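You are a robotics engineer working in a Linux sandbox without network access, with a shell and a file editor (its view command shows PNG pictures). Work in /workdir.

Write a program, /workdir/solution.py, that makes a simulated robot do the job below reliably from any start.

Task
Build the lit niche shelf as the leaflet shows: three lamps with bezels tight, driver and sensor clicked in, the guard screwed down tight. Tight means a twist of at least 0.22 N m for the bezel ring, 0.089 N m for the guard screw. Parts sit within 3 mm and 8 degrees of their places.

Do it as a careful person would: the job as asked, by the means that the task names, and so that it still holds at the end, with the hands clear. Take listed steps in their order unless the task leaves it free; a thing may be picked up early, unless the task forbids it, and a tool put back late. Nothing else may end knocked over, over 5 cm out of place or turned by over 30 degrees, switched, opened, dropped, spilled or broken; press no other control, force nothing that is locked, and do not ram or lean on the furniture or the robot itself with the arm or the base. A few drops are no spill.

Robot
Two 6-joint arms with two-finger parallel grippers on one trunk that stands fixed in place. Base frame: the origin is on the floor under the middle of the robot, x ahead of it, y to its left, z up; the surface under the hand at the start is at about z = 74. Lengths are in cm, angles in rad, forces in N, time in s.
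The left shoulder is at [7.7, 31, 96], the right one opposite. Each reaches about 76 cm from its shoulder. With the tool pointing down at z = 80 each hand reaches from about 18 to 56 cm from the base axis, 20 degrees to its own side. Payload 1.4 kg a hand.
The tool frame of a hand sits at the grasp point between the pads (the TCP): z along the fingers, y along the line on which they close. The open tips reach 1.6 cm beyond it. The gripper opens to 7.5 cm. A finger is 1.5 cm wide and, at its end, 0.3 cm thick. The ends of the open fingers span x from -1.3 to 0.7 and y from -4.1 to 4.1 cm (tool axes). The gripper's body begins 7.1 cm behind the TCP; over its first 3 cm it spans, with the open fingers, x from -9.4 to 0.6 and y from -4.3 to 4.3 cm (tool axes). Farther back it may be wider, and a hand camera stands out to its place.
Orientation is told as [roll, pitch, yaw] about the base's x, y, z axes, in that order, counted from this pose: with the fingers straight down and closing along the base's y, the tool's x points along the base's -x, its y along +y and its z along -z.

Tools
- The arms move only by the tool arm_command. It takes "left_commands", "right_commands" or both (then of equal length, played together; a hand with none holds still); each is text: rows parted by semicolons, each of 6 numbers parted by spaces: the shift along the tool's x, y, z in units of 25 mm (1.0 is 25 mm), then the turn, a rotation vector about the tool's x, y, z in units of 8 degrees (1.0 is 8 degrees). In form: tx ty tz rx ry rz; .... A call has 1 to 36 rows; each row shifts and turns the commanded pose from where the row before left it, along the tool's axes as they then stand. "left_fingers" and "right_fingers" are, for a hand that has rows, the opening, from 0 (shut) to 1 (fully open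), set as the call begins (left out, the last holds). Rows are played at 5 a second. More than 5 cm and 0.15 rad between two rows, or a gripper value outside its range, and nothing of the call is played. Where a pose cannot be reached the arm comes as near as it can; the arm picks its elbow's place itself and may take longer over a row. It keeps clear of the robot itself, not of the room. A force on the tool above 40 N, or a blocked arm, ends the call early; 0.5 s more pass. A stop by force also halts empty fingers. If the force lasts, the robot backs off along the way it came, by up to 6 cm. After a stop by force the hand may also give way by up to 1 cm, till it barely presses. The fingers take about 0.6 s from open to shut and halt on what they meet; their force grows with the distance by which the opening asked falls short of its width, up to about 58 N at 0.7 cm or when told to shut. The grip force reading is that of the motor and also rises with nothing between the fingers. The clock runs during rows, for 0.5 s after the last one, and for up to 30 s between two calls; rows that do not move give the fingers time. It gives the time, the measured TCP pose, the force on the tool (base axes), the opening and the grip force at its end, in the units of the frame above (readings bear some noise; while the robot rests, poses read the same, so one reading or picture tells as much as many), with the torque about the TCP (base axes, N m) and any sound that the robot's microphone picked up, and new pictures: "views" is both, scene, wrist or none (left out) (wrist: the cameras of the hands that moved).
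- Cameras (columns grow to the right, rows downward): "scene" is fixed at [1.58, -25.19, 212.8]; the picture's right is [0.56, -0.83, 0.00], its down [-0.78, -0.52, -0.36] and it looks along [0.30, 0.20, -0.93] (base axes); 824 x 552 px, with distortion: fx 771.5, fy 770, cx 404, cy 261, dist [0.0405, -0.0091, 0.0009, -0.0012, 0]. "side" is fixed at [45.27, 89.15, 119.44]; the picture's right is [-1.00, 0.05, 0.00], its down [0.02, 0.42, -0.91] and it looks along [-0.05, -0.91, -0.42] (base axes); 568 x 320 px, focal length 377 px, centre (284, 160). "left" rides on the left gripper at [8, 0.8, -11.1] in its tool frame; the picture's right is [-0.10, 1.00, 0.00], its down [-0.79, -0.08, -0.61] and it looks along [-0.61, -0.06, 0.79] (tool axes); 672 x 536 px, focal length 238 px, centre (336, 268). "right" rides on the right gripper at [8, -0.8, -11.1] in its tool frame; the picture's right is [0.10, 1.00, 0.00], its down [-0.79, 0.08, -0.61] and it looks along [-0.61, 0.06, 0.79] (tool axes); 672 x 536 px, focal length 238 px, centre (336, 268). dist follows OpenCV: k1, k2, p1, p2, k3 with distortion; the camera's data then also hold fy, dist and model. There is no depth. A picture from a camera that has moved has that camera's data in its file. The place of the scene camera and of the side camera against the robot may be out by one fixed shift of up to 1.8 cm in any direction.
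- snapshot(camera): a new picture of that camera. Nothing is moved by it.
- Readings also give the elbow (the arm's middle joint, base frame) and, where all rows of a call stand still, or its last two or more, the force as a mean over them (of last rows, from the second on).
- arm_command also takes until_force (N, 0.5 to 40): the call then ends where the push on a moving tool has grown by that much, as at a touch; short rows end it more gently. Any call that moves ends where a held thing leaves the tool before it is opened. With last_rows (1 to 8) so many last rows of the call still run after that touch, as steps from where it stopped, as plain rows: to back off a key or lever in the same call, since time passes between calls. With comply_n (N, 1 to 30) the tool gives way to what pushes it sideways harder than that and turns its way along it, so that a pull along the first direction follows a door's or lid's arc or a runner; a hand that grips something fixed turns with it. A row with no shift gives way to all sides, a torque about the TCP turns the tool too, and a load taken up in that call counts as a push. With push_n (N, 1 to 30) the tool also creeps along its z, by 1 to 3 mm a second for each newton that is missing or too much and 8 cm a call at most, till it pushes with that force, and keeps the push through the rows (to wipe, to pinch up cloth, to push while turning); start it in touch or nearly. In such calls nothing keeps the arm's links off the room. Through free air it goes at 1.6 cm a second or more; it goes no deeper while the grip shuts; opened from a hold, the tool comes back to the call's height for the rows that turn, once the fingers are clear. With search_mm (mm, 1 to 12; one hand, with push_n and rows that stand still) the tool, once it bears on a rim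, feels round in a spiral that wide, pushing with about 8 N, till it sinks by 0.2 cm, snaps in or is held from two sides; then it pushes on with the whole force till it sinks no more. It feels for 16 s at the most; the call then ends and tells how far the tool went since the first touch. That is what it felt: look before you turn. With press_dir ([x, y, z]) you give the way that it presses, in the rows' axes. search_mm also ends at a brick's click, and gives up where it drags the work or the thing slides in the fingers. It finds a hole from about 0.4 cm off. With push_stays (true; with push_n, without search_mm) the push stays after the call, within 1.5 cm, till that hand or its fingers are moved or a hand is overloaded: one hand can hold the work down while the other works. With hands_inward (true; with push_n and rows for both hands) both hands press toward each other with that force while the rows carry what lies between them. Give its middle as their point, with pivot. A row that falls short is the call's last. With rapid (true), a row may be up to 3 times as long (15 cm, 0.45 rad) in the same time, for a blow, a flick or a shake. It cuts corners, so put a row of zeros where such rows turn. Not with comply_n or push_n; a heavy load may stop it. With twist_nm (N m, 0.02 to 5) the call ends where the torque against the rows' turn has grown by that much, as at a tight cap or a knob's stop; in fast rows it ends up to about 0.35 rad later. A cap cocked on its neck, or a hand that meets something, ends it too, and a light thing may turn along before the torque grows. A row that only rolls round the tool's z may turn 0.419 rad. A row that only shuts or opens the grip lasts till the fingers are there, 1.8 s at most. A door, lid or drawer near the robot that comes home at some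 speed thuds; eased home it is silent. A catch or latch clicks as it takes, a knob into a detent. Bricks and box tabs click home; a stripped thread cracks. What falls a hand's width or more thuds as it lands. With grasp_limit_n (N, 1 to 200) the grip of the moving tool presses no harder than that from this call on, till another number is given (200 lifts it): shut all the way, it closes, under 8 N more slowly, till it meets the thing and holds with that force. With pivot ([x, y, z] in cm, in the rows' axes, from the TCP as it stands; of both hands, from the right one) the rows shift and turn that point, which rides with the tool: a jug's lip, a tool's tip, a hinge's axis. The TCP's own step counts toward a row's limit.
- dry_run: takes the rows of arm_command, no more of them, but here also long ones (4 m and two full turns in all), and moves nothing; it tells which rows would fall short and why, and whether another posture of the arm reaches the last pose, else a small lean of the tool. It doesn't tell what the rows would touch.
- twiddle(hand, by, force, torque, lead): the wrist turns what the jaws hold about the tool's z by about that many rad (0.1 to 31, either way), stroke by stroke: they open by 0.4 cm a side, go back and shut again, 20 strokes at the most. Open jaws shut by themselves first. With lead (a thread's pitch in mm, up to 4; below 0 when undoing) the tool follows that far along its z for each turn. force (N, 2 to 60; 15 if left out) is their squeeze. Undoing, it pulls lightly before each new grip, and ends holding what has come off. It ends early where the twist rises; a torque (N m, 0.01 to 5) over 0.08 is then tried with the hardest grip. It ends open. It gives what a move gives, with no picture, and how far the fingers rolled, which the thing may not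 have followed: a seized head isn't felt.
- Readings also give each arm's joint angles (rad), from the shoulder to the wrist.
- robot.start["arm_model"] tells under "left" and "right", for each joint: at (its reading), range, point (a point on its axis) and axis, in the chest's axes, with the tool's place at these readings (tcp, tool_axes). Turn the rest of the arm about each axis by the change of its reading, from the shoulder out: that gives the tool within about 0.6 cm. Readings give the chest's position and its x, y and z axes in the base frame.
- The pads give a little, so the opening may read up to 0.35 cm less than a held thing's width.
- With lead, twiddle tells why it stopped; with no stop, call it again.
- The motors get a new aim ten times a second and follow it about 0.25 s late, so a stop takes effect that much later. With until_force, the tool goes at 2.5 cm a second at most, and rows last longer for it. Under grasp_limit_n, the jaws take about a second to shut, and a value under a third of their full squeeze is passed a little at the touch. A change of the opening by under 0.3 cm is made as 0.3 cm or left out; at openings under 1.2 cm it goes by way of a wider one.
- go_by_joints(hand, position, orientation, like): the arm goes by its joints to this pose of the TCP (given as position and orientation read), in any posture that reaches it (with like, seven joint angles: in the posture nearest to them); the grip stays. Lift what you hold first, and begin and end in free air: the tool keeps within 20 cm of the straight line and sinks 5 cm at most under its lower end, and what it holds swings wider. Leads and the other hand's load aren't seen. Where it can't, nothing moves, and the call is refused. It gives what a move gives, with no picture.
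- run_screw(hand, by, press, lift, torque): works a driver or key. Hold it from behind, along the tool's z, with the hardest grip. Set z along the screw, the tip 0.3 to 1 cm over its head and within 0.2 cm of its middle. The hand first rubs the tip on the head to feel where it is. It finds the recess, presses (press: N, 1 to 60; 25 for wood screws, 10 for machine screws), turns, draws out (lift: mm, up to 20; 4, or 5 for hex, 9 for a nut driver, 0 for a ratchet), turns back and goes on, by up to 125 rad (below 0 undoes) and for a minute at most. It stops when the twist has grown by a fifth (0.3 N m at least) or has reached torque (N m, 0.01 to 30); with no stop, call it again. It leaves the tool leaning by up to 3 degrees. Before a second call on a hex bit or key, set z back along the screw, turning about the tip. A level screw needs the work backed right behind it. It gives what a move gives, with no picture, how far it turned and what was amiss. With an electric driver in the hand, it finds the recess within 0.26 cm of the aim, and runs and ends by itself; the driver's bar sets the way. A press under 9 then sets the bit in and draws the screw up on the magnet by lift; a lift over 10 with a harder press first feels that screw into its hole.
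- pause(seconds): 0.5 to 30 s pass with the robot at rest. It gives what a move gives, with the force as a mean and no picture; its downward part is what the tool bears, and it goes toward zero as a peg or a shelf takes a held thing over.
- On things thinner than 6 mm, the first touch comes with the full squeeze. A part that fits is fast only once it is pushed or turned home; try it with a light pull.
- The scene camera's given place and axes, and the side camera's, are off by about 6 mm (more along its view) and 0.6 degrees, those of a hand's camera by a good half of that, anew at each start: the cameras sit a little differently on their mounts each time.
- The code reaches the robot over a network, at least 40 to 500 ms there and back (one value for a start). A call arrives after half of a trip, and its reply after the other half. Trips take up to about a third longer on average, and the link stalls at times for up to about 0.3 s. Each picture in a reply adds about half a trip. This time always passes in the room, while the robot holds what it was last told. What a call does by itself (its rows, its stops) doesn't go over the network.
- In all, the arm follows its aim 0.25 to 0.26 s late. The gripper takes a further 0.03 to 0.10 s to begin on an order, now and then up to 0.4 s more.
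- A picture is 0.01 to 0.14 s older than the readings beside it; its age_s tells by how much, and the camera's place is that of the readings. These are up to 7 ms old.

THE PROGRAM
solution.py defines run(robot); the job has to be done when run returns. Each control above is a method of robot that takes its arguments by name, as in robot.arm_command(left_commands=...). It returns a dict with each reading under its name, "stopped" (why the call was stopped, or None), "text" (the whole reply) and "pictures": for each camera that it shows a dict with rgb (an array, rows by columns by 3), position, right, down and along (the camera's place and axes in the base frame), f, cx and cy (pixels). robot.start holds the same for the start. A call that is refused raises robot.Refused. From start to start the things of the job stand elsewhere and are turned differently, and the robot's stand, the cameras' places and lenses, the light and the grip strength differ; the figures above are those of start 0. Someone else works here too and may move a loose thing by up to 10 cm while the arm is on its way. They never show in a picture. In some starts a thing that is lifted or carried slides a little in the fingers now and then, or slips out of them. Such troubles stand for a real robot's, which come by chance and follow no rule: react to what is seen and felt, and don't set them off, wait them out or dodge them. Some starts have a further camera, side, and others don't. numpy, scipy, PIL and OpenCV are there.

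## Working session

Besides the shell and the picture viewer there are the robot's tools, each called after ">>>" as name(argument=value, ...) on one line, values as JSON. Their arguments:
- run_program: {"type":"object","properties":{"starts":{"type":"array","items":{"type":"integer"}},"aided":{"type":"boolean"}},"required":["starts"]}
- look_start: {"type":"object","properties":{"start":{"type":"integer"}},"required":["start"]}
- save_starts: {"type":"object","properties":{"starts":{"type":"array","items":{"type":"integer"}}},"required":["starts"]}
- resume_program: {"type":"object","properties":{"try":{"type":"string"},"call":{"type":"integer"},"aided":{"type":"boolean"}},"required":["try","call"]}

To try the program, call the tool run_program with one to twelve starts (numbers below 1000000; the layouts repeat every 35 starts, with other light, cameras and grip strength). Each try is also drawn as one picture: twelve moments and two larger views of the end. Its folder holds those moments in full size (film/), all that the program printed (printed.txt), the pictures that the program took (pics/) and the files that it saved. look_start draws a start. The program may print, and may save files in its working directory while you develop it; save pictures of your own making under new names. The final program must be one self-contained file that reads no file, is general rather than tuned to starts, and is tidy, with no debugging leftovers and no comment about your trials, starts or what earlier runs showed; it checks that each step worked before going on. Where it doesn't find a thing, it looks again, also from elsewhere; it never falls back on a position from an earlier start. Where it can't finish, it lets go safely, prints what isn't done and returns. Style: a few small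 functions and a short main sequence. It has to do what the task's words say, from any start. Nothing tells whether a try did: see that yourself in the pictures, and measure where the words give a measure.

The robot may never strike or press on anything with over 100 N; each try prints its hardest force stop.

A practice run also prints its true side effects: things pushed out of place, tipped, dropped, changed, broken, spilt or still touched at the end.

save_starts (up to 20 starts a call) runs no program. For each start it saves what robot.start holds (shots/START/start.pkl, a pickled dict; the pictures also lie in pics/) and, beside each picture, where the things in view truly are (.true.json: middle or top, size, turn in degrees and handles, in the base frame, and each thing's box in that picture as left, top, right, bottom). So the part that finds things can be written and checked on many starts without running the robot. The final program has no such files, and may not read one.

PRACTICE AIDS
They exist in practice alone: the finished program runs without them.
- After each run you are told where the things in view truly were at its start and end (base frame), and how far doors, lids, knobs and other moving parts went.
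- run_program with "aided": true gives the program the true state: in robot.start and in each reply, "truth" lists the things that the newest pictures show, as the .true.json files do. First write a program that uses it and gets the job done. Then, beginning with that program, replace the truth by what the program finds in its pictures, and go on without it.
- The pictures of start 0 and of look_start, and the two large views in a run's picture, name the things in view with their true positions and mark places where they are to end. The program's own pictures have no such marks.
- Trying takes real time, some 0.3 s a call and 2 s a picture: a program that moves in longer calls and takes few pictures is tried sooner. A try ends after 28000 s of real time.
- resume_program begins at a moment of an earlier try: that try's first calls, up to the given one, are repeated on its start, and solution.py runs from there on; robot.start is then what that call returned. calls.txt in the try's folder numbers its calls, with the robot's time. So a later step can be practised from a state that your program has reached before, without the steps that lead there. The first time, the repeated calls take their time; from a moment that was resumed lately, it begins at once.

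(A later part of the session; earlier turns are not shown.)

```bash
cd /workdir; cat src/c_models.py src/d_arm.py
```

```text
# ---------------------------------------------------------------- shapes of the gripper and the shelf

CAMERA = {"left": pose_of([8.04, 0.785, -11.13, -0.496, -0.548, 1.601]),
          "right": pose_of([8.04, -0.785, -11.13, -0.533, -0.484, 1.415])}
FINGER_INSIDE = np.array([[0.45, 0.02, 1.55], [-0.55, 0.02, 1.51], [-0.87, 0.02, 1.27], [-1.11, 0.02, 0.92],
                          [-1.61, 0.03, 0.33], [-2.13, 0.04, -0.24], [-2.9, 0.09, -1.08], [-3.66, 0.15, -1.89],
                          [-4.43, 0.2, -2.74]])
FINGER_OUTSIDE = np.array([[0.52, 0.3, 1.34], [0.52, 0.43, 0.69], [0.53, 0.55, 0.0], [0.55, 0.69, -0.81],
                           [0.55, 0.83, -1.39], [0.58, 1.04, -1.93], [0.59, 1.43, -2.86], [0.58, 1.93, -4.04],
                           [0.55, 2.24, -4.71], [0.47, 2.5, -5.41]])
FINGER_ROOT = np.array([[0.5, 2.6, -7.0], [0.5, 0.3, -7.0], [-7.0, 0.3, -5.5]])


def on_finger(points, width, sign):
    return (np.asarray(points) + width / 2 * Y) * [1, sign, 1]


def hand_points(width):
    """Points on the fingers, the gripper's body and its camera."""
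    sides = ((1.55, -0.55, 0.3), (1.0, -1.05, 0.4), (0.2, -1.7, 0.55), (-1.1, -2.9, 0.8), (-2.8, -4.4, 1.4), (-5.5, -7, 2.5))
    finger = [p for z, x, y in sides for p in ([0.53, y, z], [x, 0.25, z], [0.53, 0, z])]
    finger += [[x, y, -5.3] for x in (-9.4, -8.2) for y in (0, 1.3, 2.6)]
    body = [[x, y, -7.1] for x in (-9.4, -4.4, 0.6) for y in (-4.3, 0, 4.3)]
    camera = [[x, y, z] for x, z in ((10.8, -12.1), (9.1, -10.2), (6.6, -10.2)) for y in (-2.2, 0, 2.2)]
    return np.vstack([on_finger(finger, width, 1), on_finger(finger, width, -1), body, camera])


def fingertips():
    """Points close together on the ends of the shut fingers."""
    outlines = [np.r_[on_finger(FINGER_INSIDE[:7] + 0.25 * Y, 0, sign)[::-1], on_finger(FINGER_OUTSIDE[:6], 0, sign)] for sign in (-1, 1)]
    return np.vstack([np.linspace(a, b, 5) for outline in outlines for a, b in zip(outline, outline[1:])])


def finger_edges(width):
    rows = []
    for sign in (-1, 1):
        for outline, across in ((FINGER_INSIDE, -Y), (FINGER_OUTSIDE, Y)):
            p = on_finger(outline, width, sign)
            rows += [line(a, b, sign * across, LIGHTER, 0.2) for a, b in zip(p, p[1:])]
        rows.append(line(*on_finger([[0.51, 0.05, 1.55], [0.51, 0.25, 1.55]], width, sign), X + Z, LIGHTER, 0.07))
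    return np.vstack(rows)


LAMPS = [np.array([x, -4.2, 0]) for x in (-9.6, 0, 9.6)]
KEY = np.array([0, 3.7, 0])
POCKET = np.array([-3.2, 4.8, 0])
SCREW_HOLES = [POCKET + 7.3 * s * X for s in (-1, 1)]
SENSOR_HOLE = np.array([10.8, 4.8, 0])
SHELF_TOP = TABLE + 2.8


def shelf_edges():
    rows = [arc(c, 2.635, LIGHTER) for c in LAMPS] + [arc(c + KEY, 0.315, LIGHTER, 8) for c in LAMPS]
    rows += [arc(c, 0.21, LIGHTER, 8) for c in SCREW_HOLES] + [arc(SENSOR_HOLE, 0.81, LIGHTER, 16)]
    rows += [rectangle(POCKET, 5.535, 1.84, LIGHTER), rectangle([0, 0, 0], 15, 8.5, BLUER - 0.7 * X, 1.0, 0.5)]
    for s in (-1, 1):
        h = 0.155 * s
        rows += [line([a, 1.5 + h, 0], [b, 1.5 + h, 0], s * Y, -BLUER) for a, b in ((-9.2, -0.5), (0.5, 9.1))]
        rows += [line([x + h, a, 0], [x + h, b, 0], s * X, -BLUER, 0.3) for x, a, b in
                 ((-9.6, 0.1, 1.2), (0, 0.1, 1.2), (0, 1.8, 2.8), (9.6, 0.1, 1.2), (10.8, 1.8, 3.7))]
    return np.vstack(rows)


SHELF_EDGES = shelf_edges()


# ---------------------------------------------------------------- shapes of the parts; each has its top at z = 0

def housing_edges(eye):
    tab = [line([0.6 * s, 3.0, -1], [0.6 * s, 4.1, -1], s * X, -PALER, 0.14) for s in (-1, 1)]
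    tab.append(line([-0.45, 4.2, -1], [0.45, 4.2, -1], Y, -PALER, 0.14))
    flange = arc([0, 0, -1], 2.88, -PALER, 48, PI / 2 + 0.25, 2.5 * PI - 0.25)
    return np.vstack([arc([0, 0, 0], 2.115, LIGHTER, 44), unhidden(np.vstack([flange] + tab), eye, move(), 0, 2.6)])


def module_edges(eye):
    marks = [rectangle([1.412 * s, 0, 0.01], 0.3, 0.11, LIGHTER, 0.12, 0.05) for s in (-1, 1)]
    return np.vstack([arc([0, 0, 0], 2.092, -PALER, 44), arc([0, 0, 0.03], 0.875, BLUER, 24)] + marks)


def diffuser_edges(eye):
    return arc([0, 0, 0], 2.41, -PALER, 64)


def bezel_edges(eye):
    facing = np.arctan2(eye[1], eye[0])
    return np.vstack([drum(eye, 2.815, 0, -2.28, LIGHTER, 60), arc([0, 0, 0], 2.03, -LIGHTER, 16, facing - 1, facing + 1)])


def sensor_edges(eye):
    if eye[2] > 0:
        return np.vstack([arc([0, 0, -0.06], 1.07, -PALER, 28), arc([0, 0, 0.02], 0.375, -BLUER + X, 20)])
    flange = unhidden(arc([0, 0, -1.0], 1.05, -PALER, 28), eye, move(z=-1.0), 0, 0.85, 1.2)
    return np.r_[flange, arc([0, 0, -2.2], 0.76, -LIGHTER, 24)]


def driver_edges(eye):
    return np.vstack([rectangle([0, 0, 0], 5.545, 1.82, -PALER), rectangle([3.73, 0, 0], 0.8, 0.4, BLUER, 0.15, 0.08)])


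def guard_edges(eye):
    top = rectangle([0, 0, 0], 5.85, 2.12, -PALER)
    top = top[abs(top[:, 1]) > 1.1]
    wall = ((eye - top[:, :3]) * top[:, 6:9]).sum(1) > 2
    foot = placed(move(z=-1.3), top[wall])
    top[wall, 9:], foot[:, 9:] = -LIGHTER, LIGHTER
    rows = [top, foot]
    for s in (-1, 1):
        rows += [line([x + 0.12 * s, -1.1, 0], [x + 0.12 * s, 1.1, 0], s * X, LIGHTER, 0.7) for x in span(4, 0.8)]
        rows += [line([x - 0.05, 1.3 * s, 0], [x + 0.05, 1.3 * s, 0], s * Y, LIGHTER) for x in span(4, 0.8)]
        tab = [line([6.1 * s, y, -1.15], [8.1 * s, y, -1.15], y / 0.95 * Y, -PALER, 0.3) for y in (-0.95, 0.95)]
        tab.append(line([8.2 * s, -0.8, -1.15], [8.2 * s, 0.8, -1.15], s * X, -PALER, 0.25))
        rows.append(unhidden(np.vstack(tab), eye, move(), (5.85, 2.15), 0.1))
    return np.vstack(rows)


def head_edges(eye):
    return arc([0, 0, -0.14], 0.39, -LIGHTER, 24)


# Colours as lightness and blueness over the table's wood, then how far each may be off.
BLACK, METAL, GREY = (-1.0, 0.33, 0.45, 0.17), (0.0, 0.31, 0.45, 0.12), (-0.25, 0.37, 0.25, 0.12)
WHITE, CREAM, YELLOW = (0.36, 0.3, 0.22, 0.12), (0.36, 0.15, 0.16, 0.07), (0.2, -0.85, 0.3, 0.6)
SENSOR_TOP = (0.3, 0.4, 0.35, 0.3)
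TABLE_WOOD, SHADED, ORANGE = (-0.05, 0.0, 0.22, 0.12), (-0.4, 0.02, 0.6, 0.17), (-0.15, -0.22, 0.4, 0.14)


@dataclass(eq=False)
class Kind:
    """A kind of part. Seen from above it is a rectangle of half sides `half`, grown by `radius`."""
    name: str
    radius: float
    height: float
    looks: list             # colours, each with the distances from the rectangle between which it shows
    edges: object
    width: float            # between the pads
    depth: float            # how far the fingers reach down its sides
    seats: list = ()        # where its top belongs on the shelf
    entry: float = 0.0      # how far over its seat it meets the rim of its hole
    short: float = 0.0      # how far over its seat it stays till it is pressed or turned home
    ways: int = 0           # in how many turns it fits; 0 for all
    half: tuple = (0, 0)
    handles: tuple = ((0, 0),)
    weight: float = 0.0
    leans: float = 0.0      # how far it may lean where it lies
    lying: float = 0.0      # its tilt when it lies on its side, if it is apt to
    profile: tuple = ()     # radius and depth of rings round it, unless it is as wide all the way down

    def outline(self):
        a = np.arange(16) * PI / 8 + 0.01
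        out = np.c_[np.cos(a), np.sin(a)]
        rings = self.profile or ((self.radius, 0), (self.radius, self.height))
        return np.vstack([np.c_[r * out + np.sign(out) * self.half, 0 * a - depth] for r, depth in rings])

    def resting(self, R, point):
        """The pose in which it rests on a point when it is turned like this."""
        middle = carry(R, -self.height / 2 * Z)
        return move(*point - np.r_[middle[:2], carry(R, self.outline())[:, 2].min()]) @ R

    def on_side(self, n, tilt=None):
        return [turn(a * Z) @ turn((self.lying if tilt is None else tilt) * Y) for a in np.arange(n) * 2 * PI / n]


def over(points, height):
    return [move(*point + height * Z) for point in points]


SHELF = Kind("shelf", 0.5, 2.8, [(ORANGE, 0, 0.3)], lambda eye: SHELF_EDGES, 4.68, 1.0,
             ways=1, half=(14.5, 8), handles=((0.1, 0.7),), weight=8.0)
HOUSING = Kind("lamp housing", 2.9, 2.6, [(BLACK, 0, 1.4), (METAL, 2.2, 2.6)], housing_edges, 4.86, 0.5,
               over(LAMPS, 1.2), 1.4, ways=1, leans=0.35)
MODULE = Kind("light module", 2.1, 2.4, [(YELLOW, 0, 0.6), (WHITE, 1.2, 1.8)], module_edges, 4.1, 0.75,
              over(LAMPS, 2.1), 1.5, ways=2, leans=0.8)
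DIFFUSER = Kind("diffuser", 2.45, 1.2, [(CREAM, 0, 2.2)], diffuser_edges, 4.76, 0.8, over(LAMPS, 2.4), 0.9,
                leans=0.3)
BEZEL = Kind("bezel ring", 2.85, 2.3, [(BLACK, 2.0, 2.7), (SHADED, 3.6, 4.2)], bezel_edges, 5.62, 1.2,
             over(LAMPS, 2.7), 2.0, 0.45, leans=0.3)
SENSOR = Kind("touch sensor", 1.1, 2.2, [(SENSOR_TOP, 0, 0.9), (SHADED, 1.6, 2.1), (SHADED, 1.6, 2.1)], sensor_edges,
              2.1, 0.55, over([SENSOR_HOLE], 1.0), 1.2, 0.25, leans=0.3, lying=1.45,
              profile=((1.1, 0), (1.1, 1.0), (0.76, 2.2)))
DRIVER = Kind("plug-in driver", 0.3, 3.2, [(WHITE, 0, 0.2)], driver_edges, 3.55, 0.8, over([POCKET], 1.0), 2.2, 0.25,
              ways=1, half=(5.2, 1.5), handles=((2.0, 0), (0, 0)), leans=0.4)
GUARD = Kind("driver guard", 0.3, 1.3, [(GREY, 0, 0.2)], guard_edges, 4.25, 0.95, over([POCKET], 1.3), 1.0,
             ways=2, half=(5.55, 1.85), handles=((0, 0), (3, 0), (-3, 0)), leans=0.3)
SCREW = Kind("guard screw", 0.4, 1.75, [], head_edges, 0.8, 0.33, over(SCREW_HOLES, 0.67), 1.25, 1.0, lying=1.39,
             profile=((0.2, 0), (0.4, 0.14), (0.4, 0.52), (0.2, 0.52), (0.2, 1.6), (0.1, 1.75)))
PARTS = [HOUSING, MODULE, DIFFUSER, BEZEL, SENSOR, DRIVER, GUARD, SCREW]


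@dataclass(eq=False)
class Part:
    kind: Kind
    pose: np.ndarray
    sightings: list = field(default_factory=list)   # lines of sight through its top, as pairs of points
    turned: float = 0.0                             # how far it has been screwed in

    @property
    def middle(self):
        return carry(self.pose, -self.kind.height / 2 * Z)

    @property
    def lies(self):
        return abs(self.pose[2, 2]) < 0.6

    def distance(self, points):
        """How far these points lie outside it, seen from above."""
        centre = move(*self.middle) @ turn(yaw_of(self.pose) * Z)
        return np.maximum(gap(centre, self.kind.half, points) - self.kind.radius, 0)


# ---------------------------------------------------------------- one arm

OPEN = 7.5
CLEAR = 81.3
STIFFNESS = np.array([80.0, 80.0, 80.0, 10.0, 10.0, 10.0])
BACKLASH = np.array([1.7, 0, 0, 0, 0, 0.5]) / 1000
RUN_IN = np.outer([4, 4, 3.2, 2.4, 1.8, 1.3, 0.9, 0.6, 0.3, 0], [-6, -10, -12, 10, -8, -6]) / 1000
# An arm's errors: the zeros of its six joints, then a shift and a tilt of the whole arm.
USUAL_ERRORS = np.array([0, 0.005, 0, 0, 0, 0, 0, 0, 0.3, 0, -0.012])
ERROR_SPREAD = np.array([0.012, 0.009, 0.009, 0.05, 0.035, 0.05, 3, 3, 3, 0.006, 0.006])


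class Arm:
    """An arm with soft joints. `q` are its joints as read, `aim` as commanded, `pose` is where the tool truly is."""

    def __init__(self, robot, side):
        self.robot, self.side, self.sign = robot, side, SIDES[side]
        self.shoulder = np.array([6.0, 30 * self.sign])
        self.mount = CAMERA[side]
        self.set_errors(USUAL_ERRORS)
        self.q, self.play, self.bias = None, np.zeros(6), np.zeros(6)
        self.load = None        # what it holds, as a part whose pose is in the tool's frame
        self.weight = 0.0
        self.parked = self.clicked = False
        self.read(robot.start)
        self.aim = self.q

    def set_errors(self, errors):
        middle = move(42, 20 * self.sign, 82)
        self.offset, self.frame = errors[:6], middle @ pose_of(np.r_[errors[6:], 0]) @ inv(middle)

    def first_doubt(self):
        """The covariance of its errors, which leave the tool within a centimetre or so in front of the robot."""
        sure = np.diag(1 / ERROR_SPREAD ** 2)
        for x, y in ((30, 10), (48, 10), (48, 35), (30, 45)):
            J = 100 * jacobian(inverse(hand_at([x, y * self.sign, 82], 0), self.sign), self.sign)[:3]
            J = np.c_[J, np.eye(3), np.cross([X, Y], [x - 42, (y - 20) * self.sign, 0]).T]
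            sure += J.T @ J / 0.7 ** 2
        return np.linalg.inv(sure)

    def read(self, reply):
        tool = move(*reply[self.side + "_position"])
        tool[:3, :3] = Rotation.from_euler("xyz", reply[self.side + "_orientation"]).as_matrix()
        q = inverse(tool @ DOWN, self.sign)
        if self.q is not None:
            self.play = np.clip(self.play + self.q - q, -BACKLASH, BACKLASH)
        self.q, self.reply = q, reply
        self.width, self.squeeze = reply[self.side + "_width"], reply[self.side + "_grasp_force"]

    def slack(self, q):
        """What the true joint angles have over the readings: zero errors and sag."""
        s, e, w, r = np.moveaxis(q[..., 1:5], -1, 0)
        reach = UPPER_ARM * np.sin(s) - FOREARM[0] * np.sin(-s - e) - FOREARM[2] * np.cos(s + e)
        return self.offset + np.stack([0 * s, 0.00026 * (reach - 33), 0 * s, 0.011 * np.sin(s + e + w),
                                       0.0107 * np.cos(r), 0 * s], -1)

    @property
    def joints(self):
        return self.q + self.slack(self.q) + self.play

    @property
    def pose(self):
        return self.frame @ forward(self.joints, self.sign)

    @property
    def holds(self):
        return self.load is not None and self.width > 0.7 * self.load.kind.width - 0.35

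    def margins(self, poses):
        """The angle that each joint has left at these poses, then the hand's room from the body (dm)."""
        q = inverse(inv(self.frame) @ poses, self.sign)
        both = np.array([q - self.slack(q), inverse(poses, self.sign)])
        room = (body_clearance(forward(both[0], self.sign)) - 0.7) / 10
        return np.concatenate([np.minimum(both - LOW, HIGH - both).min(0), room[..., None]], -1)

    def within_reach(self, T, margin=0.13):
        """The pose, shifted as far as is needed to leave elbow and wrist this angle and to clear the body."""
        back = np.r_[self.shoulder - T[:2, 3], 0] / norm(self.shoulder - T[:2, 3])
        while self.margins(T)[2:4].min() < margin and norm(self.shoulder - T[:2, 3]) > 20:
            T = move(*0.2 * back) @ T
        while self.margins(T)[6] < margin and T[0, 3] < 36:
            T = move(0.2, 0, 0.1) @ T
        return T

    def aim_at(self, T, push=0.0):
        """The joint command that brings the tool to a pose, where it then pushes down with this many N."""
        T = self.within_reach(move(*self.bias[:3]) @ swung(T, self.bias[3:]), 0.02)
        true = inverse(inv(self.frame) @ T, self.sign)
        bend = jacobian(true, self.sign)[2] * (self.weight - push) / STIFFNESS
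        return np.clip(true - self.slack(true) + bend, LOW + 0.005, HIGH - 0.005)

    def send(self, aims, width=None, rest=0, **options):
        """Command these joint angles one after the other."""
        rows = []
        for aim in aims:
            n = int(abs(aim - self.aim).max() / 0.25) + 1
            while True:
                poses = [forward(q, self.sign) for q in np.linspace(self.aim, aim, n + 1)]
                steps = np.array([step_of(inv(a) @ b) for a, b in zip(poses, poses[1:])])
                excess = max(norm(steps[:, :3]).max() / 4, norm(steps[:, 3:]).max() / 0.14)
                if excess <= 1:
                    break
                n = int(n * excess) + 1
            rows += list(steps)
            self.aim = aim
        self.run_rows(rows + [np.zeros(6)] * rest, width, **options)

    def call(self, control, **arguments):
        try:
            self.read(control(**arguments))
        except self.robot.Refused as refusal:
            self.aim = self.q
            raise Stopped(f"a move of the {self.side} arm was refused") from refusal

    def run_rows(self, rows, width=None, **options):
        self.parked = False
        if width is not None:
            options[self.side + "_fingers"] = float(np.clip(width / OPEN, 0, 1))
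        rows = [" ".join(f"{v:.6f}" for v in row / np.repeat([2.5, np.radians(8)], 3)) for row in rows]
        for first in range(0, len(rows), 36):
            self.call(self.robot.arm_command, **{self.side + "_commands": ";".join(rows[first:first + 36])}, **options)
            trace("send", self)
            self.clicked |= "snap" in self.reply["text"] or "click" in self.reply["text"]
            if self.reply["stopped"] or "out of reach" in self.reply["text"]:
                self.aim = self.q
                raise Stopped(f"the {self.side} arm was stopped: {self.reply['stopped'] or 'out of reach'}")

    def straight(self, goal, step=2.0, **options):
        here = self.pose
        whole = step_of(inv(here) @ goal)
        n = int(max(norm(whole[:3]) / step, norm(whole[3:]) / 0.1)) + 1
        self.send([self.aim_at(between(here, goal, t)) for t in np.arange(1, n + 1) / n], **options)

    def aloft(self, T):
        """The pose, raised till the hand and its load clear all that stands on the table."""
        points = hand_points(self.width)
        if self.load:
            points = np.r_[points, carry(self.load.pose, self.load.kind.outline())]
        return self.within_reach(raised(T, max(0, CLEAR - carry(T, points)[:, 2].min())))

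    def travel(self, goal, **options):
        """Go up, across and down."""
        if self.margins(self.within_reach(goal, 0.02)).min() < -0.06:
            raise Unreachable(f"the {self.side} arm can't reach where it should go")
        here = self.pose
        whole = step_of(inv(here) @ goal)
        if norm(whole[3:]) < 0.1 and norm((goal - here)[:2, 3]) < 2.5 and goal[2, 3] > here[2, 3] - 1:
            return self.straight(goal, **options)
        ends = [inverse(self.aloft(T), self.sign) for T in (here, goal)]
        path = [self.aloft(forward(q, self.sign)) for q in np.linspace(*ends, int(abs(ends[1] - ends[0]).max() / 0.11) + 2)]
        path = [path[0]] * int(path[0][2, 3] > here[2, 3] + 1) + path + [path[-1]] * int(path[-1][2, 3] > goal[2, 3] + 1)
        self.bias = self.bias / 2
        self.send([self.aim_at(T) for T in path + [goal]], **options)

    def lower(self, goal, last=0.0):
        """Come down on a pose, the last cm in a straight line; gives the tool's miss.

        All joints run in the same way each time, so that their friction always holds them back alike.
        """
        top, here = raised(goal, last), self.pose
        path = [self.aim_at(raised(here, top[2, 3] + 1 - here[2, 3]))] * int(here[2, 3] < top[2, 3] - 0.3)
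        path += list(np.clip(self.aim_at(top) + RUN_IN, LOW + 0.005, HIGH - 0.005))
        path += [self.aim_at(raised(goal, z)) for z in np.linspace(last, 0, int(np.ceil(last / 0.3)) + 1)[1:]]
        self.send(path, rest=1)
        pose = self.pose
        return np.r_[(pose - goal)[:3, 3], goal[:3, :3] @ step_of(inv(goal) @ pose)[3:]]

    def rehearse(self, goal, within=0.07, tries=3):
        """Come down in free air, to learn by how much the tool misses."""
        for k in range(tries):
            miss = self.lower(goal)
            trace("rehearse", miss * [10, 10, 10, 57, 57, 57])
            good = norm(miss[:3] * [1, 1, 0.4]) < within
            self.bias = self.bias - np.clip(miss, -1, 1) * np.repeat([0.85, 0.6], 3) / (1 + 0.7 * k + good)
            if good:
                break

    def feel(self, T, over):
        """By how much the hand is held up when it comes down on a pose."""
        self.travel(raised(T, over + 1))
        self.rehearse(raised(T, over + 0.4), within=0.12, tries=2)
        return self.lower(raised(T, -0.5), over + 0.9)[2] - 0.5

    def press(self, force, at=None, rest=1, **options):
        self.send([self.aim_at(self.pose if at is None else at, force)], rest=rest, **options)

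    def open(self, width):
        self.send([], width=width, rest=2)

    def shut(self, force):
        """Close the fingers gently, then squeeze with this many N."""
        self.send([], width=0, rest=4, grasp_limit_n=min(force, 12))
        for more in (0, 3, -3, 150):
            if self.squeeze > min(0.8 * force, 40) or self.width < 0.3:
                break
            self.send([], width=0, rest=2, grasp_limit_n=min(force + more, 200))

    def jump(self, goal):
        """Go to a pose by the joints, which also makes the commanded pose known again after a stop."""
        self.bias = np.zeros(6)
        aim = self.aim_at(goal)
        told = forward(aim, self.sign)
        angles = Rotation.from_matrix((told @ DOWN)[:3, :3]).as_euler("xyz")
        self.call(self.robot.go_by_joints, hand=self.side, position=told[:3, 3].tolist(), orientation=angles.tolist())
        self.aim = self.q if self.reply["stopped"] else aim

    def park(self):
        """Go out of the scene camera's way."""
        if not self.parked:
            goal = hand_at([22, 50 * self.sign, 92], 0.8 * self.sign)
            if self.pose[2, 3] < 90:
                self.travel(raised(goal, -1))
            self.jump(goal)
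            self.parked = True

    def viewpoint(self, point, swing=0.0, height=6.0):
        """A pose from which the hand's camera sees this point well."""
        way = point[:2] - self.shoulder
        tilt = np.clip((norm(way) - 40) / 36, 0, 0.65)
        return self.within_reach(hand_at(point + height * Z, np.arctan2(way[1], way[0]) + swing, tilt), 0.2)

    def look(self):
        self.send([], rest=1, views="wrist")
        view = View(self.reply["pictures"][self.side], self.pose @ self.mount)
        for sign in (-1, 1):
            for part in (np.r_[FINGER_INSIDE[:6], FINGER_OUTSIDE[:5]],
                         np.r_[FINGER_INSIDE[4:], FINGER_OUTSIDE[4:], FINGER_ROOT]):
                view.hide(carry(self.pose, on_finger(part, self.width, sign)))
        view.hide(carry(self.pose, [[x, y, -6.2] for x in (0.3, -40) for y in (-7, 7)] + [[6, y, -14] for y in (-7, 7)]))
        return view

    def outline(self):
        """Sets of points whose hulls cover the arm."""
        frames, cube = links(self.joints, self.sign), shifted(move(), *[(-4.5, 4.5)] * 3)[:, :3, 3]
        limbs = [np.r_[frames[a][:3, 3] + cube, frames[b][:3, 3] + cube] for a, b in ((0, 2), (2, 3), (3, 5))]
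        return limbs + [carry(self.pose, [[x, y, z] for x, z in ((1, 2), (-10, -6), (11, -10), (0, -18)) for y in (-5.5, 5.5)])]

    def calibrate_camera(self, picture):
        """Find how the camera sits on the hand, from the outline of the fingers."""
        view, edges = View(picture, CAMERA[self.side]), finger_edges(self.width)
        poses = shifted(move(), span(0.9, 0.1), span(0.9, 0.1), span(0.6, 0.3))
        start = poses[np.argmax(edge_scores(view, edges[::2], poses))]
        fit = Fit(view, lambda eye: edges, move(), [0.3] * 3 + [0.005] * 3, (5, 3, 2, 2, 2), start)
        trace("camera", self.side, fit.share, step_of(fit.pose))
        if fit.share > 0.75:
            self.mount = inv(fit.pose) @ CAMERA[self.side]
        return fit.share > 0.75
```

```bash
cd /workdir; cat src/g_parts.py src/h_plan.py
```

```text
# ---------------------------------------------------------------- parts in the hands' pictures

def leanings(most):
    """Upright, and leaning to all sides by up to this angle."""
    rings = np.linspace(0, most, round(most / 0.27) + 1)[1:]
    return [move()] + [turn(t * np.array([np.cos(a), np.sin(a), 0])) for t in rings for a in np.arange(8) * PI / 4]


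def levelled(T):
    """The pose with its z upright, or straight down if it is nearer to that."""
    return swung(T, np.cross(T[:3, 2] * np.sign(T[2, 2]), Z))


def across(view, T, reach, step):
    """The pose, shifted over a grid that faces the camera."""
    return view.pose @ shifted(inv(view.pose) @ T, span(reach, step), span(reach, step))


def best_of(view, kind, poses, blur=1.5):
    poses = np.array(poses)
    edges = kind.edges(carry(inv(poses[len(poses) // 2]), view.eye))
    return poses[np.argmax(edge_scores(view, edges, poses, blur))]


def refit(view, kind, T, shift=0.5):
    """The fit of a part that lies near this pose; level, unless the picture speaks against it."""
    lean, twist, scale = 0.02 + kind.leans / 3, 0.2 if kind.ways else 1e-4, 0.05 if kind.lying else 0.003
    fit = Fit(view, kind.edges, T, [shift] * 3 + [lean, lean, twist], (4, 3, 2, 2), scale=scale)
    if abs(fit.pose[2, 2]) < (0.996 if kind is MODULE else 0.975):
        return fit
    flat = Fit(view, kind.edges, levelled(fit.pose), [shift] * 3 + [0.006, 0.006, twist], (3, 2, 2), scale=scale)
    return flat if flat.score > 0.85 * fit.score else fit


def search_part(view, kind, near, reach=2.0):
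    """The best fit of a part within reach of a pose."""
    near = move(*near[:3, 3]) @ turn(yaw_of(near) * Z)
    turns = leanings(kind.leans)
    if any(kind.half):
        turns = [turn((a + b) * Z) @ turn(c * Y) for a in (0, PI) for b in span(0.1, 0.1) for c in span(0.25, 0.25)]
    elif kind is SENSOR:
        turns += [kind.resting(R, -kind.height * Z) for R in kind.on_side(1, PI)]
    starts = []
    for R in turns:
        poses = shifted(near @ R, span(reach, 0.2), span(reach, 0.2), span(1, 1))
        scores = edge_scores(view, kind.edges(carry(inv(near @ R), view.eye))[::2], poses, 2.0)
        starts.append((scores.max(), poses[np.argmax(scores)]))
    fits = []
    for _, T in sorted(starts, key=lambda each: -each[0])[:5]:
        T = refit(view, kind, T).pose
        if kind.ways and not any(kind.half):
            poses = [T @ turn(a * Z) for a in np.arange(0, 2 * PI / kind.ways, 0.08)]
            T = max(poses, key=lambda T: edge_scores(view, kind.edges(carry(inv(T), view.eye)), T, 1.0))
        fits.append(refit(view, kind, T))
    return max(fits, key=lambda fit: fit.score)


def paint_sensor(view, T, middle):
    """How blue the sensor looks round this pixel. Its stem is white; its cap mirrors the ceiling or the table."""
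    ring, eye, image = arc(0 * Z, 1, Z, 24)[:, :3], carry(inv(T), view.eye), np.zeros((400, 400), np.uint8)
    sight = (T[:3, 3] - view.eye) / norm(T[:3, 3] - view.eye)
    for radius, top, bottom in [(0.8, -1.0, -2.2), (1.08, 0, -1.0)][::1 if eye[2] > -1 else -1]:
        upper, lower = radius * ring + top * Z, radius * ring + bottom * Z
        faces = [(np.array([upper[k], lower[k], lower[k - 1], upper[k - 1]]), ring[k] + ring[k - 1]) for k in range(24)]
        for corners, out in faces + [(upper, Z), (lower, -Z)] + [(0.375 * ring, Z)] * (top == 0):
            normal = T[:3, :3] @ out / norm(out)
            up = normal[2] + 0.3 if top else (sight - 2 * (sight @ normal) * normal)[2]
            blue = 250 if norm(corners[0]) < 0.5 else np.interp(up, [-0.4, 0.8], [20, 95 if top else 115])
            if (eye - corners[0]) @ out > 0:
                cv2.fillConvexPoly(image, (4 * (view.project(carry(T, corners)) - middle + 50)).astype(np.int32), blue)
    return cv2.GaussianBlur(cv2.resize(image, (100, 100), interpolation=cv2.INTER_AREA).astype(np.float32), (0, 0), 1)


def match_sensor(view, poses, reach):
    """Score and pose of the best match of the sensor on its side, within reach of one of these poses."""
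    blue, matches = np.log((view.image[..., 2] + 8) / (view.image[..., 0] + 8)), []
    blue[view.free == 0] = np.median(blue[view.free > 0])
    for T in poses:
        middle, pixel = view.project(carry(T, -1.1 * Z)), max(carry(inv(view.pose), T[:3, 3])[2], 5) / view.focal[0]
        painted, n = paint_sensor(view, T, middle), round(reach / pixel)
        near = cv2.dilate((painted > 5).astype(np.uint8), np.ones((11, 11)))
        patch = cv2.getRectSubPix(blue, (100 + 2 * n,) * 2, np.clip(middle, 0, np.array(blue.shape[::-1]) - 1).tolist())
        scores = cv2.matchTemplate(patch, painted, cv2.TM_CCOEFF_NORMED, mask=near)
        _, score, _, at = cv2.minMaxLoc(np.where(abs(scores) < 1, scores, 0))
        matches.append((score, move(*view.pose[:3, :2] @ (np.array(at) - n) * pixel) @ T))
    return max(matches, key=lambda match: match[0])


def track_sensor(view, T, reach, yaws):
    """The same near one pose, turned by any of these angles and in both of the ways in which it comes to lie."""
    turns = [turn((yaw_of(T) + a) * Z) @ turn(tilt * Y) for a in yaws for tilt in (1.29, PI / 2)]
    return match_sensor(view, [move(*carry(T, -1.1 * Z)) @ R @ move(z=1.1) for R in turns], reach)


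def spot_sensor(view, foot):
    """The same near a point of a surface."""
    _, T = match_sensor(view, [SENSOR.resting(R, foot) for R in SENSOR.on_side(16)], 2.0)
    return track_sensor(view, move(*on_level(view, T[:3, 3], foot[2] + 1.1) - T[:3, 3]) @ T, 0.6, span(PI, PI / 20))


def metal(view, point):
    """How much each pixel differs from the wood around it as bare steel does, in spots as small as a screw at this point."""
    rgb = view.rgb.copy()
    rgb[view.free == 0] = np.median(rgb[view.free > 0], 0)
    over_wood = np.log((view.rgb + np.float32(8)) / (cv2.medianBlur(rgb, 41) + np.float32(8)))
    bluer, lighter = over_wood[..., 2] - over_wood[..., 0], over_wood[..., 1]
    shine = np.clip(np.maximum(bluer / 0.2, (abs(lighter + 0.1) - 0.3) / 0.5 + 5 * np.minimum(bluer, 0)), 0, 1)
    solid = cv2.GaussianBlur(shine, (0, 0), 1) * view.free > 0.62
    _, spots, boxes, _ = cv2.connectedComponentsWithStats(solid.astype(np.uint8))
    large = norm(boxes[:, 2:4]) > 3.8 * view.focal[0] / carry(inv(view.pose), point)[2]
    return shine * (cv2.dilate((large[spots] & solid).astype(np.uint8), np.ones((5, 5))) == 0)


def match_head(view, T, reach):
    """Score and pose of the best match of a screw's head, which is bright when seen from straight above."""
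    poses, view = across(view, T, reach, 0.05), copy(view)
    pixels = view.project(carry_all(poses, np.vstack([arc(-0.1 * Z, r, Z, 16)[:, :3] for r in (0.32, 0.52)])))
    ring, around = np.split(np.log(sample(view.image, pixels)[..., 1:].mean(-1) + 15), 2, -1)
    scores = np.sort(np.clip(ring - around, -1, 1), -1)[:, :12].mean(-1)
    view.free = np.ones_like(view.free)
    return scores.max(), Fit(view, SCREW.edges, poses[np.argmax(scores)], [0.1, 0.1] + [1e-4] * 4, (2, 2), scale=0.05).pose


def match_screw(view, shine, poses):
    """Score and pose of the best match of a screw's outline among these poses, which are all turned alike."""
    T, mask = poses[len(poses) // 2], np.zeros((64, 64), np.uint8)
    middle, outline = view.project(carry(T, -0.6 * Z)), SCREW.outline()
    if T[2, 2] > 0.99:
        outline[:, 2] = np.maximum(outline[:, 2], -1.25)
    for points in np.split(carry(T, outline), 2):
        hull = cv2.convexHull((16 * (view.project(points) - middle + 32)).astype(np.int32))
        cv2.fillConvexPoly(mask, hull, 255, cv2.LINE_AA, 4)
    away = cv2.distanceTransform((mask < 70).astype(np.uint8), cv2.DIST_L2, 3)
    offsets = np.argwhere(away < 4.5)[:, ::-1] - 32
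    inside, sector = away[away < 4.5] == 0, (np.arctan2(*offsets.T) % (2 * PI) // (PI / 3))
    zones = np.array([inside] + [~inside & (sector == k) for k in range(6)], np.float32).T
    pixels = view.project(carry_all(poses, -0.6 * Z[None])) + offsets
    free = sample(view.free, pixels)
    means = (sample(shine, pixels) * free) @ zones / np.maximum(free @ zones, 0.5 * zones.sum(0) + 1e-6)
    scores = means[:, 0] - 0.7 * means[:, 1:].mean(1) - 0.4 * means[:, 1:].max(1)
    return scores.max(), poses[np.argmax(scores)]


def spot_screw(view, foot, reach):
    """Scores and poses of a screw that stands or lies near this point of a surface, one for each way it may be turned."""
    shine, grid = metal(view, foot), span(reach, 0.12)
    rough = [match_screw(view, shine, shifted(SCREW.resting(R, foot), grid, grid)) for R in [move()] + SCREW.on_side(12)]
    middle = Part(SCREW, max(rough, key=lambda match: match[0])[1]).middle
    matches = [match_screw(view, shine, across(view, SCREW.resting(R, np.r_[middle[:2], foot[2]]), 0.6, 0.06))
               for R in [move()] + SCREW.on_side(36)]
    head = match_head(view, SCREW.resting(move(), foot), reach)
    return [head if head[0] > 0.55 else matches[0]] + matches[1:]


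def settle(rig, part, eye):
    """Add a line of sight to a small part, and put the part where these lines meet what it rests on."""
    part.sightings.append((eye, part.pose[:3, 3].copy()))
    ways = [(point - eye) / norm(point - eye) for eye, point in part.sightings]
    rows = np.vstack([(np.eye(3) - np.outer(way, way)) / 0.04 for way in ways])
    wanted = np.concatenate([block @ point for block, (_, point) in zip(np.split(rows, len(ways)), part.sightings)])
    rest, options = part.pose[2, 3] - carry(part.pose, part.kind.outline())[:, 2].min(), []
    for level, spread in ((TABLE, 0.15), (TRAY_TOP, 0.15), (SHELF_TOP, 0.15), (part.pose[2, 3] - rest, 1.0)):
        A, b = np.r_[rows, [Z / spread]], np.r_[wanted, (level + rest) / spread]
        point = np.linalg.lstsq(A, b, rcond=None)[0]
        odd = 4 * (rig.surface(point + part.middle - part.pose[:3, 3]) != level) + 4 * spread
        options.append((norm(A @ point - b) ** 2 + odd, point))
    trace("settle", part.kind.name, np.array([o[0] for o in options]), min(options, key=lambda option: option[0])[1])
    part.pose[:3, 3] = min(options, key=lambda option: option[0])[1]


def track(view, part, reach):
    """The pose of a part that should lie within reach of where it was."""
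    kind = part.kind
    if kind is SCREW:
        score, T = match_head(view, part.pose, reach)
        if score < 0.55 or part.lies:
            score, T = match_screw(view, metal(view, part.middle), across(view, part.pose, reach, 0.04))
        good = score > 0.25
    elif kind is SENSOR and part.lies:
        score, T = track_sensor(view, part.pose, reach, span(0.24, 0.06))
        good = score > 0.6
    else:
        fit = refit(view, kind, best_of(view, kind, across(view, part.pose, reach, 0.1)))
        score, T, good = fit.share, fit.pose, fit.share > 0.55
    trace("track", kind.name, round(score, 2), (T - part.pose)[:3, 3], "tilt", np.degrees(tilt_of(T)).round())
    if not good:
        raise Trouble(f"the {kind.name} is not where it was")
    return T


def track_load(view, hand, load):
    """How a part sits in the fingers, between which it may have slid or tipped."""
    kind, pads, before = load.kind, move(z=1.3), hand @ load.pose
    if kind is SCREW:
        score, T = match_head(view, before, 0.6)
        trace("load", round(score, 2), (inv(hand) @ T - load.pose)[:3, 3] * 10)
        if score < 0.55:
            raise Trouble("the guard screw has moved in the fingers")
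        return inv(hand) @ T
    axes, twist, scale = move(), 0.1 if kind.ways and not any(kind.half) else 0.02, 0.05 if kind.lying else 0.006
    axes[:3, :3] = np.c_[np.cross(hand[:3, 1], before[:3, 2]), hand[:3, 1], before[:3, 2]]
    moved = best_of(view, kind, [hand @ move(x, 0, z) @ pads @ turn(a * Y) @ inv(pads) @ load.pose
                                 for x in span(0.9, 0.15) for z in span(0.6, 0.2) for a in span(0.36, 0.09)])
    still, slid = (Fit(view, kind.edges, T, [0.3, 0.06, deep, roll, tip, twist], (3, 2, 2), axes=axes, scale=scale)
                   for T, deep, roll, tip in ((before, 0.06, 0.012, 0.008), (moved, 0.15, 0.05, 0.1)))
    fit = slid if slid.score > 1.1 * still.score + 3 else still
    trace("load", fit is slid, round(fit.share, 2), fit.count, step_of(inv(pads) @ inv(hand) @ fit.pose @ inv(load.pose) @ pads) * [10, 10, 10, 57, 57, 57])
    if fit.share < 0.45:
        raise Trouble(f"the {kind.name} has moved in the fingers")
    return inv(hand) @ fit.pose


# ---------------------------------------------------------------- choosing grasps and places

class Ground:
    """How high things stand on the table, one part left out. Their sides slope, to keep the hand off them."""
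    SLOPE = 1.6

    def __init__(self, rig, without=None):
        parts, clutter = rig.likely() + rig.on_shelf(), rig.clutter.copy()
        for part in parts + [without] * bool(without):
            clutter[part.distance(GRID) < (0.5 if part.kind is SCREW else 2.2)] = 0
        clutter = cv2.morphologyEx(clutter, cv2.MORPH_OPEN, disc(0.5)) | (GRID[..., 0] < 12)
        things = [(TRAY_TOP + 3.5, cv2.distanceTransform(1 - clutter, cv2.DIST_L2, 3) * CELL)]
        for T, holders in zip(rig.trays, HOLDERS):
            things.append((TRAY_TOP, gap(T, TRAY, GRID)))
            things += [(TRAY_TOP + at[2], np.maximum(gap(T @ move(*at), half, GRID) - r, 0)) for at, half, r in holders]
        things += [(carry(part.pose, part.kind.outline())[:, 2].max(), part.distance(GRID)) for part in parts
                   if without is None or norm(part.middle - without.middle) > 0.5 + 0.5 * without.kind.radius]
        self.height = np.max([np.maximum(top - self.SLOPE * away, TABLE) for top, away in things], 0).astype(np.float32)
        self.floor = np.where(np.minimum(*[gap(T, TRAY, GRID) for T in rig.trays]) == 0, TRAY_TOP, TABLE)
        flat = rig.bare | (without.distance(GRID) < 1.5 if without else False)
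        self.room = sum(cv2.distanceTransform((flat & (self.floor == z) & (abs(self.height - z) < 0.01)).astype(np.uint8),
                                              cv2.DIST_L2, 3) for z in (TABLE, TRAY_TOP)) * CELL
        self.near_trays = (GRID[..., 1] < rig.trays[0][1, 3] + 19) & (GRID[..., 1] > rig.trays[1][1, 3] - 19)

    def under(self, points):
        return np.maximum(sample(self.height, cells(points)), TABLE)

    def free_places(self, kind, near, most=16):
        """Bare points of the table and the trays with room for a part and the fingers, those next to `near` first."""
        good = (self.room > kind.radius + max(kind.half) + 1.5) & (abs(FROM_SHOULDER - 35) < 12) & (GRID[..., 0] > 20)
        scores = good * self.near_trays / (1 + norm(GRID - near[:2]))
        return [np.r_[GRID[at], self.floor[at]] for at in peaks(scores, 5 / CELL, 0, most)]


def opening(kind):
    return min(kind.width + 1.7, OPEN)


def grasps(kind):
    """Poses of the tool in the frame of a part."""
    yaws = [0, PI] if any(kind.half) else np.arange(24) * PI / 12
    pitches = np.radians(np.arange(-132, 228, 6) if kind.lying else np.arange(-36, 49, 6))
    holds = [hand_at([*handle, -kind.depth], yaw, pitch) @ inv(pad_point(kind, pitch))
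             for handle in kind.handles for yaw in yaws for pitch in pitches]
    if kind is SCREW:  # taken askew, it turns between the fingers; that will do to bring it to a better place
        side = inv(kind.resting(turn(kind.lying * Y), 0 * Z))
        holds += [side @ hand_at([0.15, 0, 0.3], yaw, pitch) @ inv(pad_point(kind, pitch))
                  for yaw in yaws if abs(np.sin(yaw)) > 0.4 for pitch in np.radians([-15, 0, 15, 30, 42, 48])]
    return np.array(holds)


def pad_point(kind, pitch):
    """The place between the pads that goes to a part's grasping depth."""
    return move(0.12, 0, 1.3) if kind.lying else move(np.clip(1.5 * pitch, -0.5, 0.5), 0, 1.55)


def likes(kind, T):
    """All poses in which a part is the same as in this one."""
    n = kind.ways or 24
    return np.array([T @ turn(2 * PI * k / n * Z) for k in range(n)])


def costs(arm, ground, poses, width, steep=0.5):
    """How bad these poses of the tool are: for their tilt, the joints' limits and what the hand would touch."""
    cost = np.full(poses.shape[:-2], np.inf)
    ok = PI - tilt_of(poses) < max(0.92, 2 * steep - 0.1)
    margins = arm.margins(raised(poses[ok], 1.5)) - [0, 0, 0.08, 0, 0, 0, 0]
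    ok[ok] = margins.min(-1) > 0.03
    if ok.any():
        margins, poses = margins[margins.min(-1) > 0.03], poses[ok]
        points = carry_all(poses, hand_points(width))
        deep = np.maximum((ground.under(points) - points[..., 2]).max(-1) - 0.1, 0)
        cost[ok] = (((PI - tilt_of(poses)) / steep) ** 2 + (poses[:, 2, 1] / 0.3) ** 2
                    + 3 * np.exp(-margins / 0.13).sum(-1) + np.where(deep < 1.2, (deep / 0.2) ** 2, np.inf))
    return cost


def fitting_costs(rig, arm, ground, poses, kind):
    """The same for poses at a seat, where the camera should be over the shelf, and straight over a screw."""
    if kind is SCREW:
        aslant = np.arccos(poses[..., 2, :3] @ [0.54, 0, -0.84])
        return costs(arm, ground, poses, 1.5) + np.where(aslant < 0.17, (aslant / 0.15) ** 2, np.inf)
    blind = gap(rig.shelf, (11, 4.5), carry_all(poses, np.array([[6.0, 0, 0]]))[..., 0, :])
    return costs(arm, ground, poses, opening(kind), 0.25) + (blind / 5) ** 2 * (kind is not SHELF)


def rests(kind, point):
    """Poses in which a part may be put down at a point. From the steepest of its tilts the sensor falls on its side."""
    tilts = {SCREW: [kind.lying], SENSOR: [0, kind.lying, 1.85, PI]}.get(kind, [0])
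    return [kind.resting(R, point) for tilt in tilts for R in kind.on_side(12, tilt)]


def plan(rig, part, seat):
    """The arm and the grasp for a part, where to put it down if it can't go straight to its seat, and the grasp's cost.

    `seat` is in the base frame; with None the part only goes out of the way.
    """
    kind, ground, width = part.kind, Ground(rig, part), opening(part.kind)
    if not kind.ways and abs(part.pose[2, 2]) < 0.999:
        part.pose = part.pose @ turn(np.arctan2(-part.pose[2, 1], -part.pose[2, 0]) * Z)
    holds = grasps(kind)
    hands = part.pose @ holds
    again = sum(6 * (norm((hands - T)[:, :3, :3].reshape(-1, 9)) < 0.6) * (norm((hands - T)[:, :3, 3]) < 1.5) for T in rig.misses)
    askew = 3 * (abs(holds[:, 2, 1]) > 0.1)
    take = np.array([costs(arm, ground, hands, width) + again + askew for arm in rig.arms])
    give = np.zeros_like(take)
    if seat is not None:
        ends = likes(kind, raised(seat, kind.short))[:, None] @ holds
        give = np.array([fitting_costs(rig, arm, ground, ends, kind).min(0) for arm in rig.arms])
    total, stages = (take + give + (np.inf if seat is None else 0))[:, None], [None]
    if total.min() > 6 + 3 * (kind is SCREW) and kind is not SHELF:
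        near = np.array([30, 50 * np.sign(part.pose[1, 3])]) if seat is None else rig.shelf[:2, 3]
        stages += [T for point in ground.free_places(kind, near) for T in rests(kind, point)]
    if len(stages) > 1:
        put, ahead = np.array([costs(arm, ground, np.array(stages[1:])[:, None] @ holds, width) for arm in rig.arms]), give
        for _ in range(3):
            later = (put + (ahead + askew)[:, None]).min((0, 2))[:, None] + 4
            ahead = np.minimum(give, (put + later).min(1))
        total = np.concatenate([total, take[:, None] + put + later], 1)
    a, s, g = np.unravel_index(np.argmin(total), total.shape)
    trace("plan", kind.name, part.pose[:3, 3], "tilt", np.degrees(tilt_of(part.pose)).round(), rig.arms[a].side, "direct",
          total[:, 0].min().round(1), "best", total.min().round(1), "take", take[a, g].round(1), "hand tilt",
          np.degrees(PI - tilt_of(part.pose @ holds[g])).round(), None if s == 0 else (stages[s][:3, 3], np.degrees(tilt_of(stages[s])).round()))
    if np.isinf(total.min()) or take[a, g] > 16:
        raise Unreachable(f"no hand can take the {kind.name} where it lies")
    return rig.arms[a], holds[g], stages[s], take[a, g]
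```

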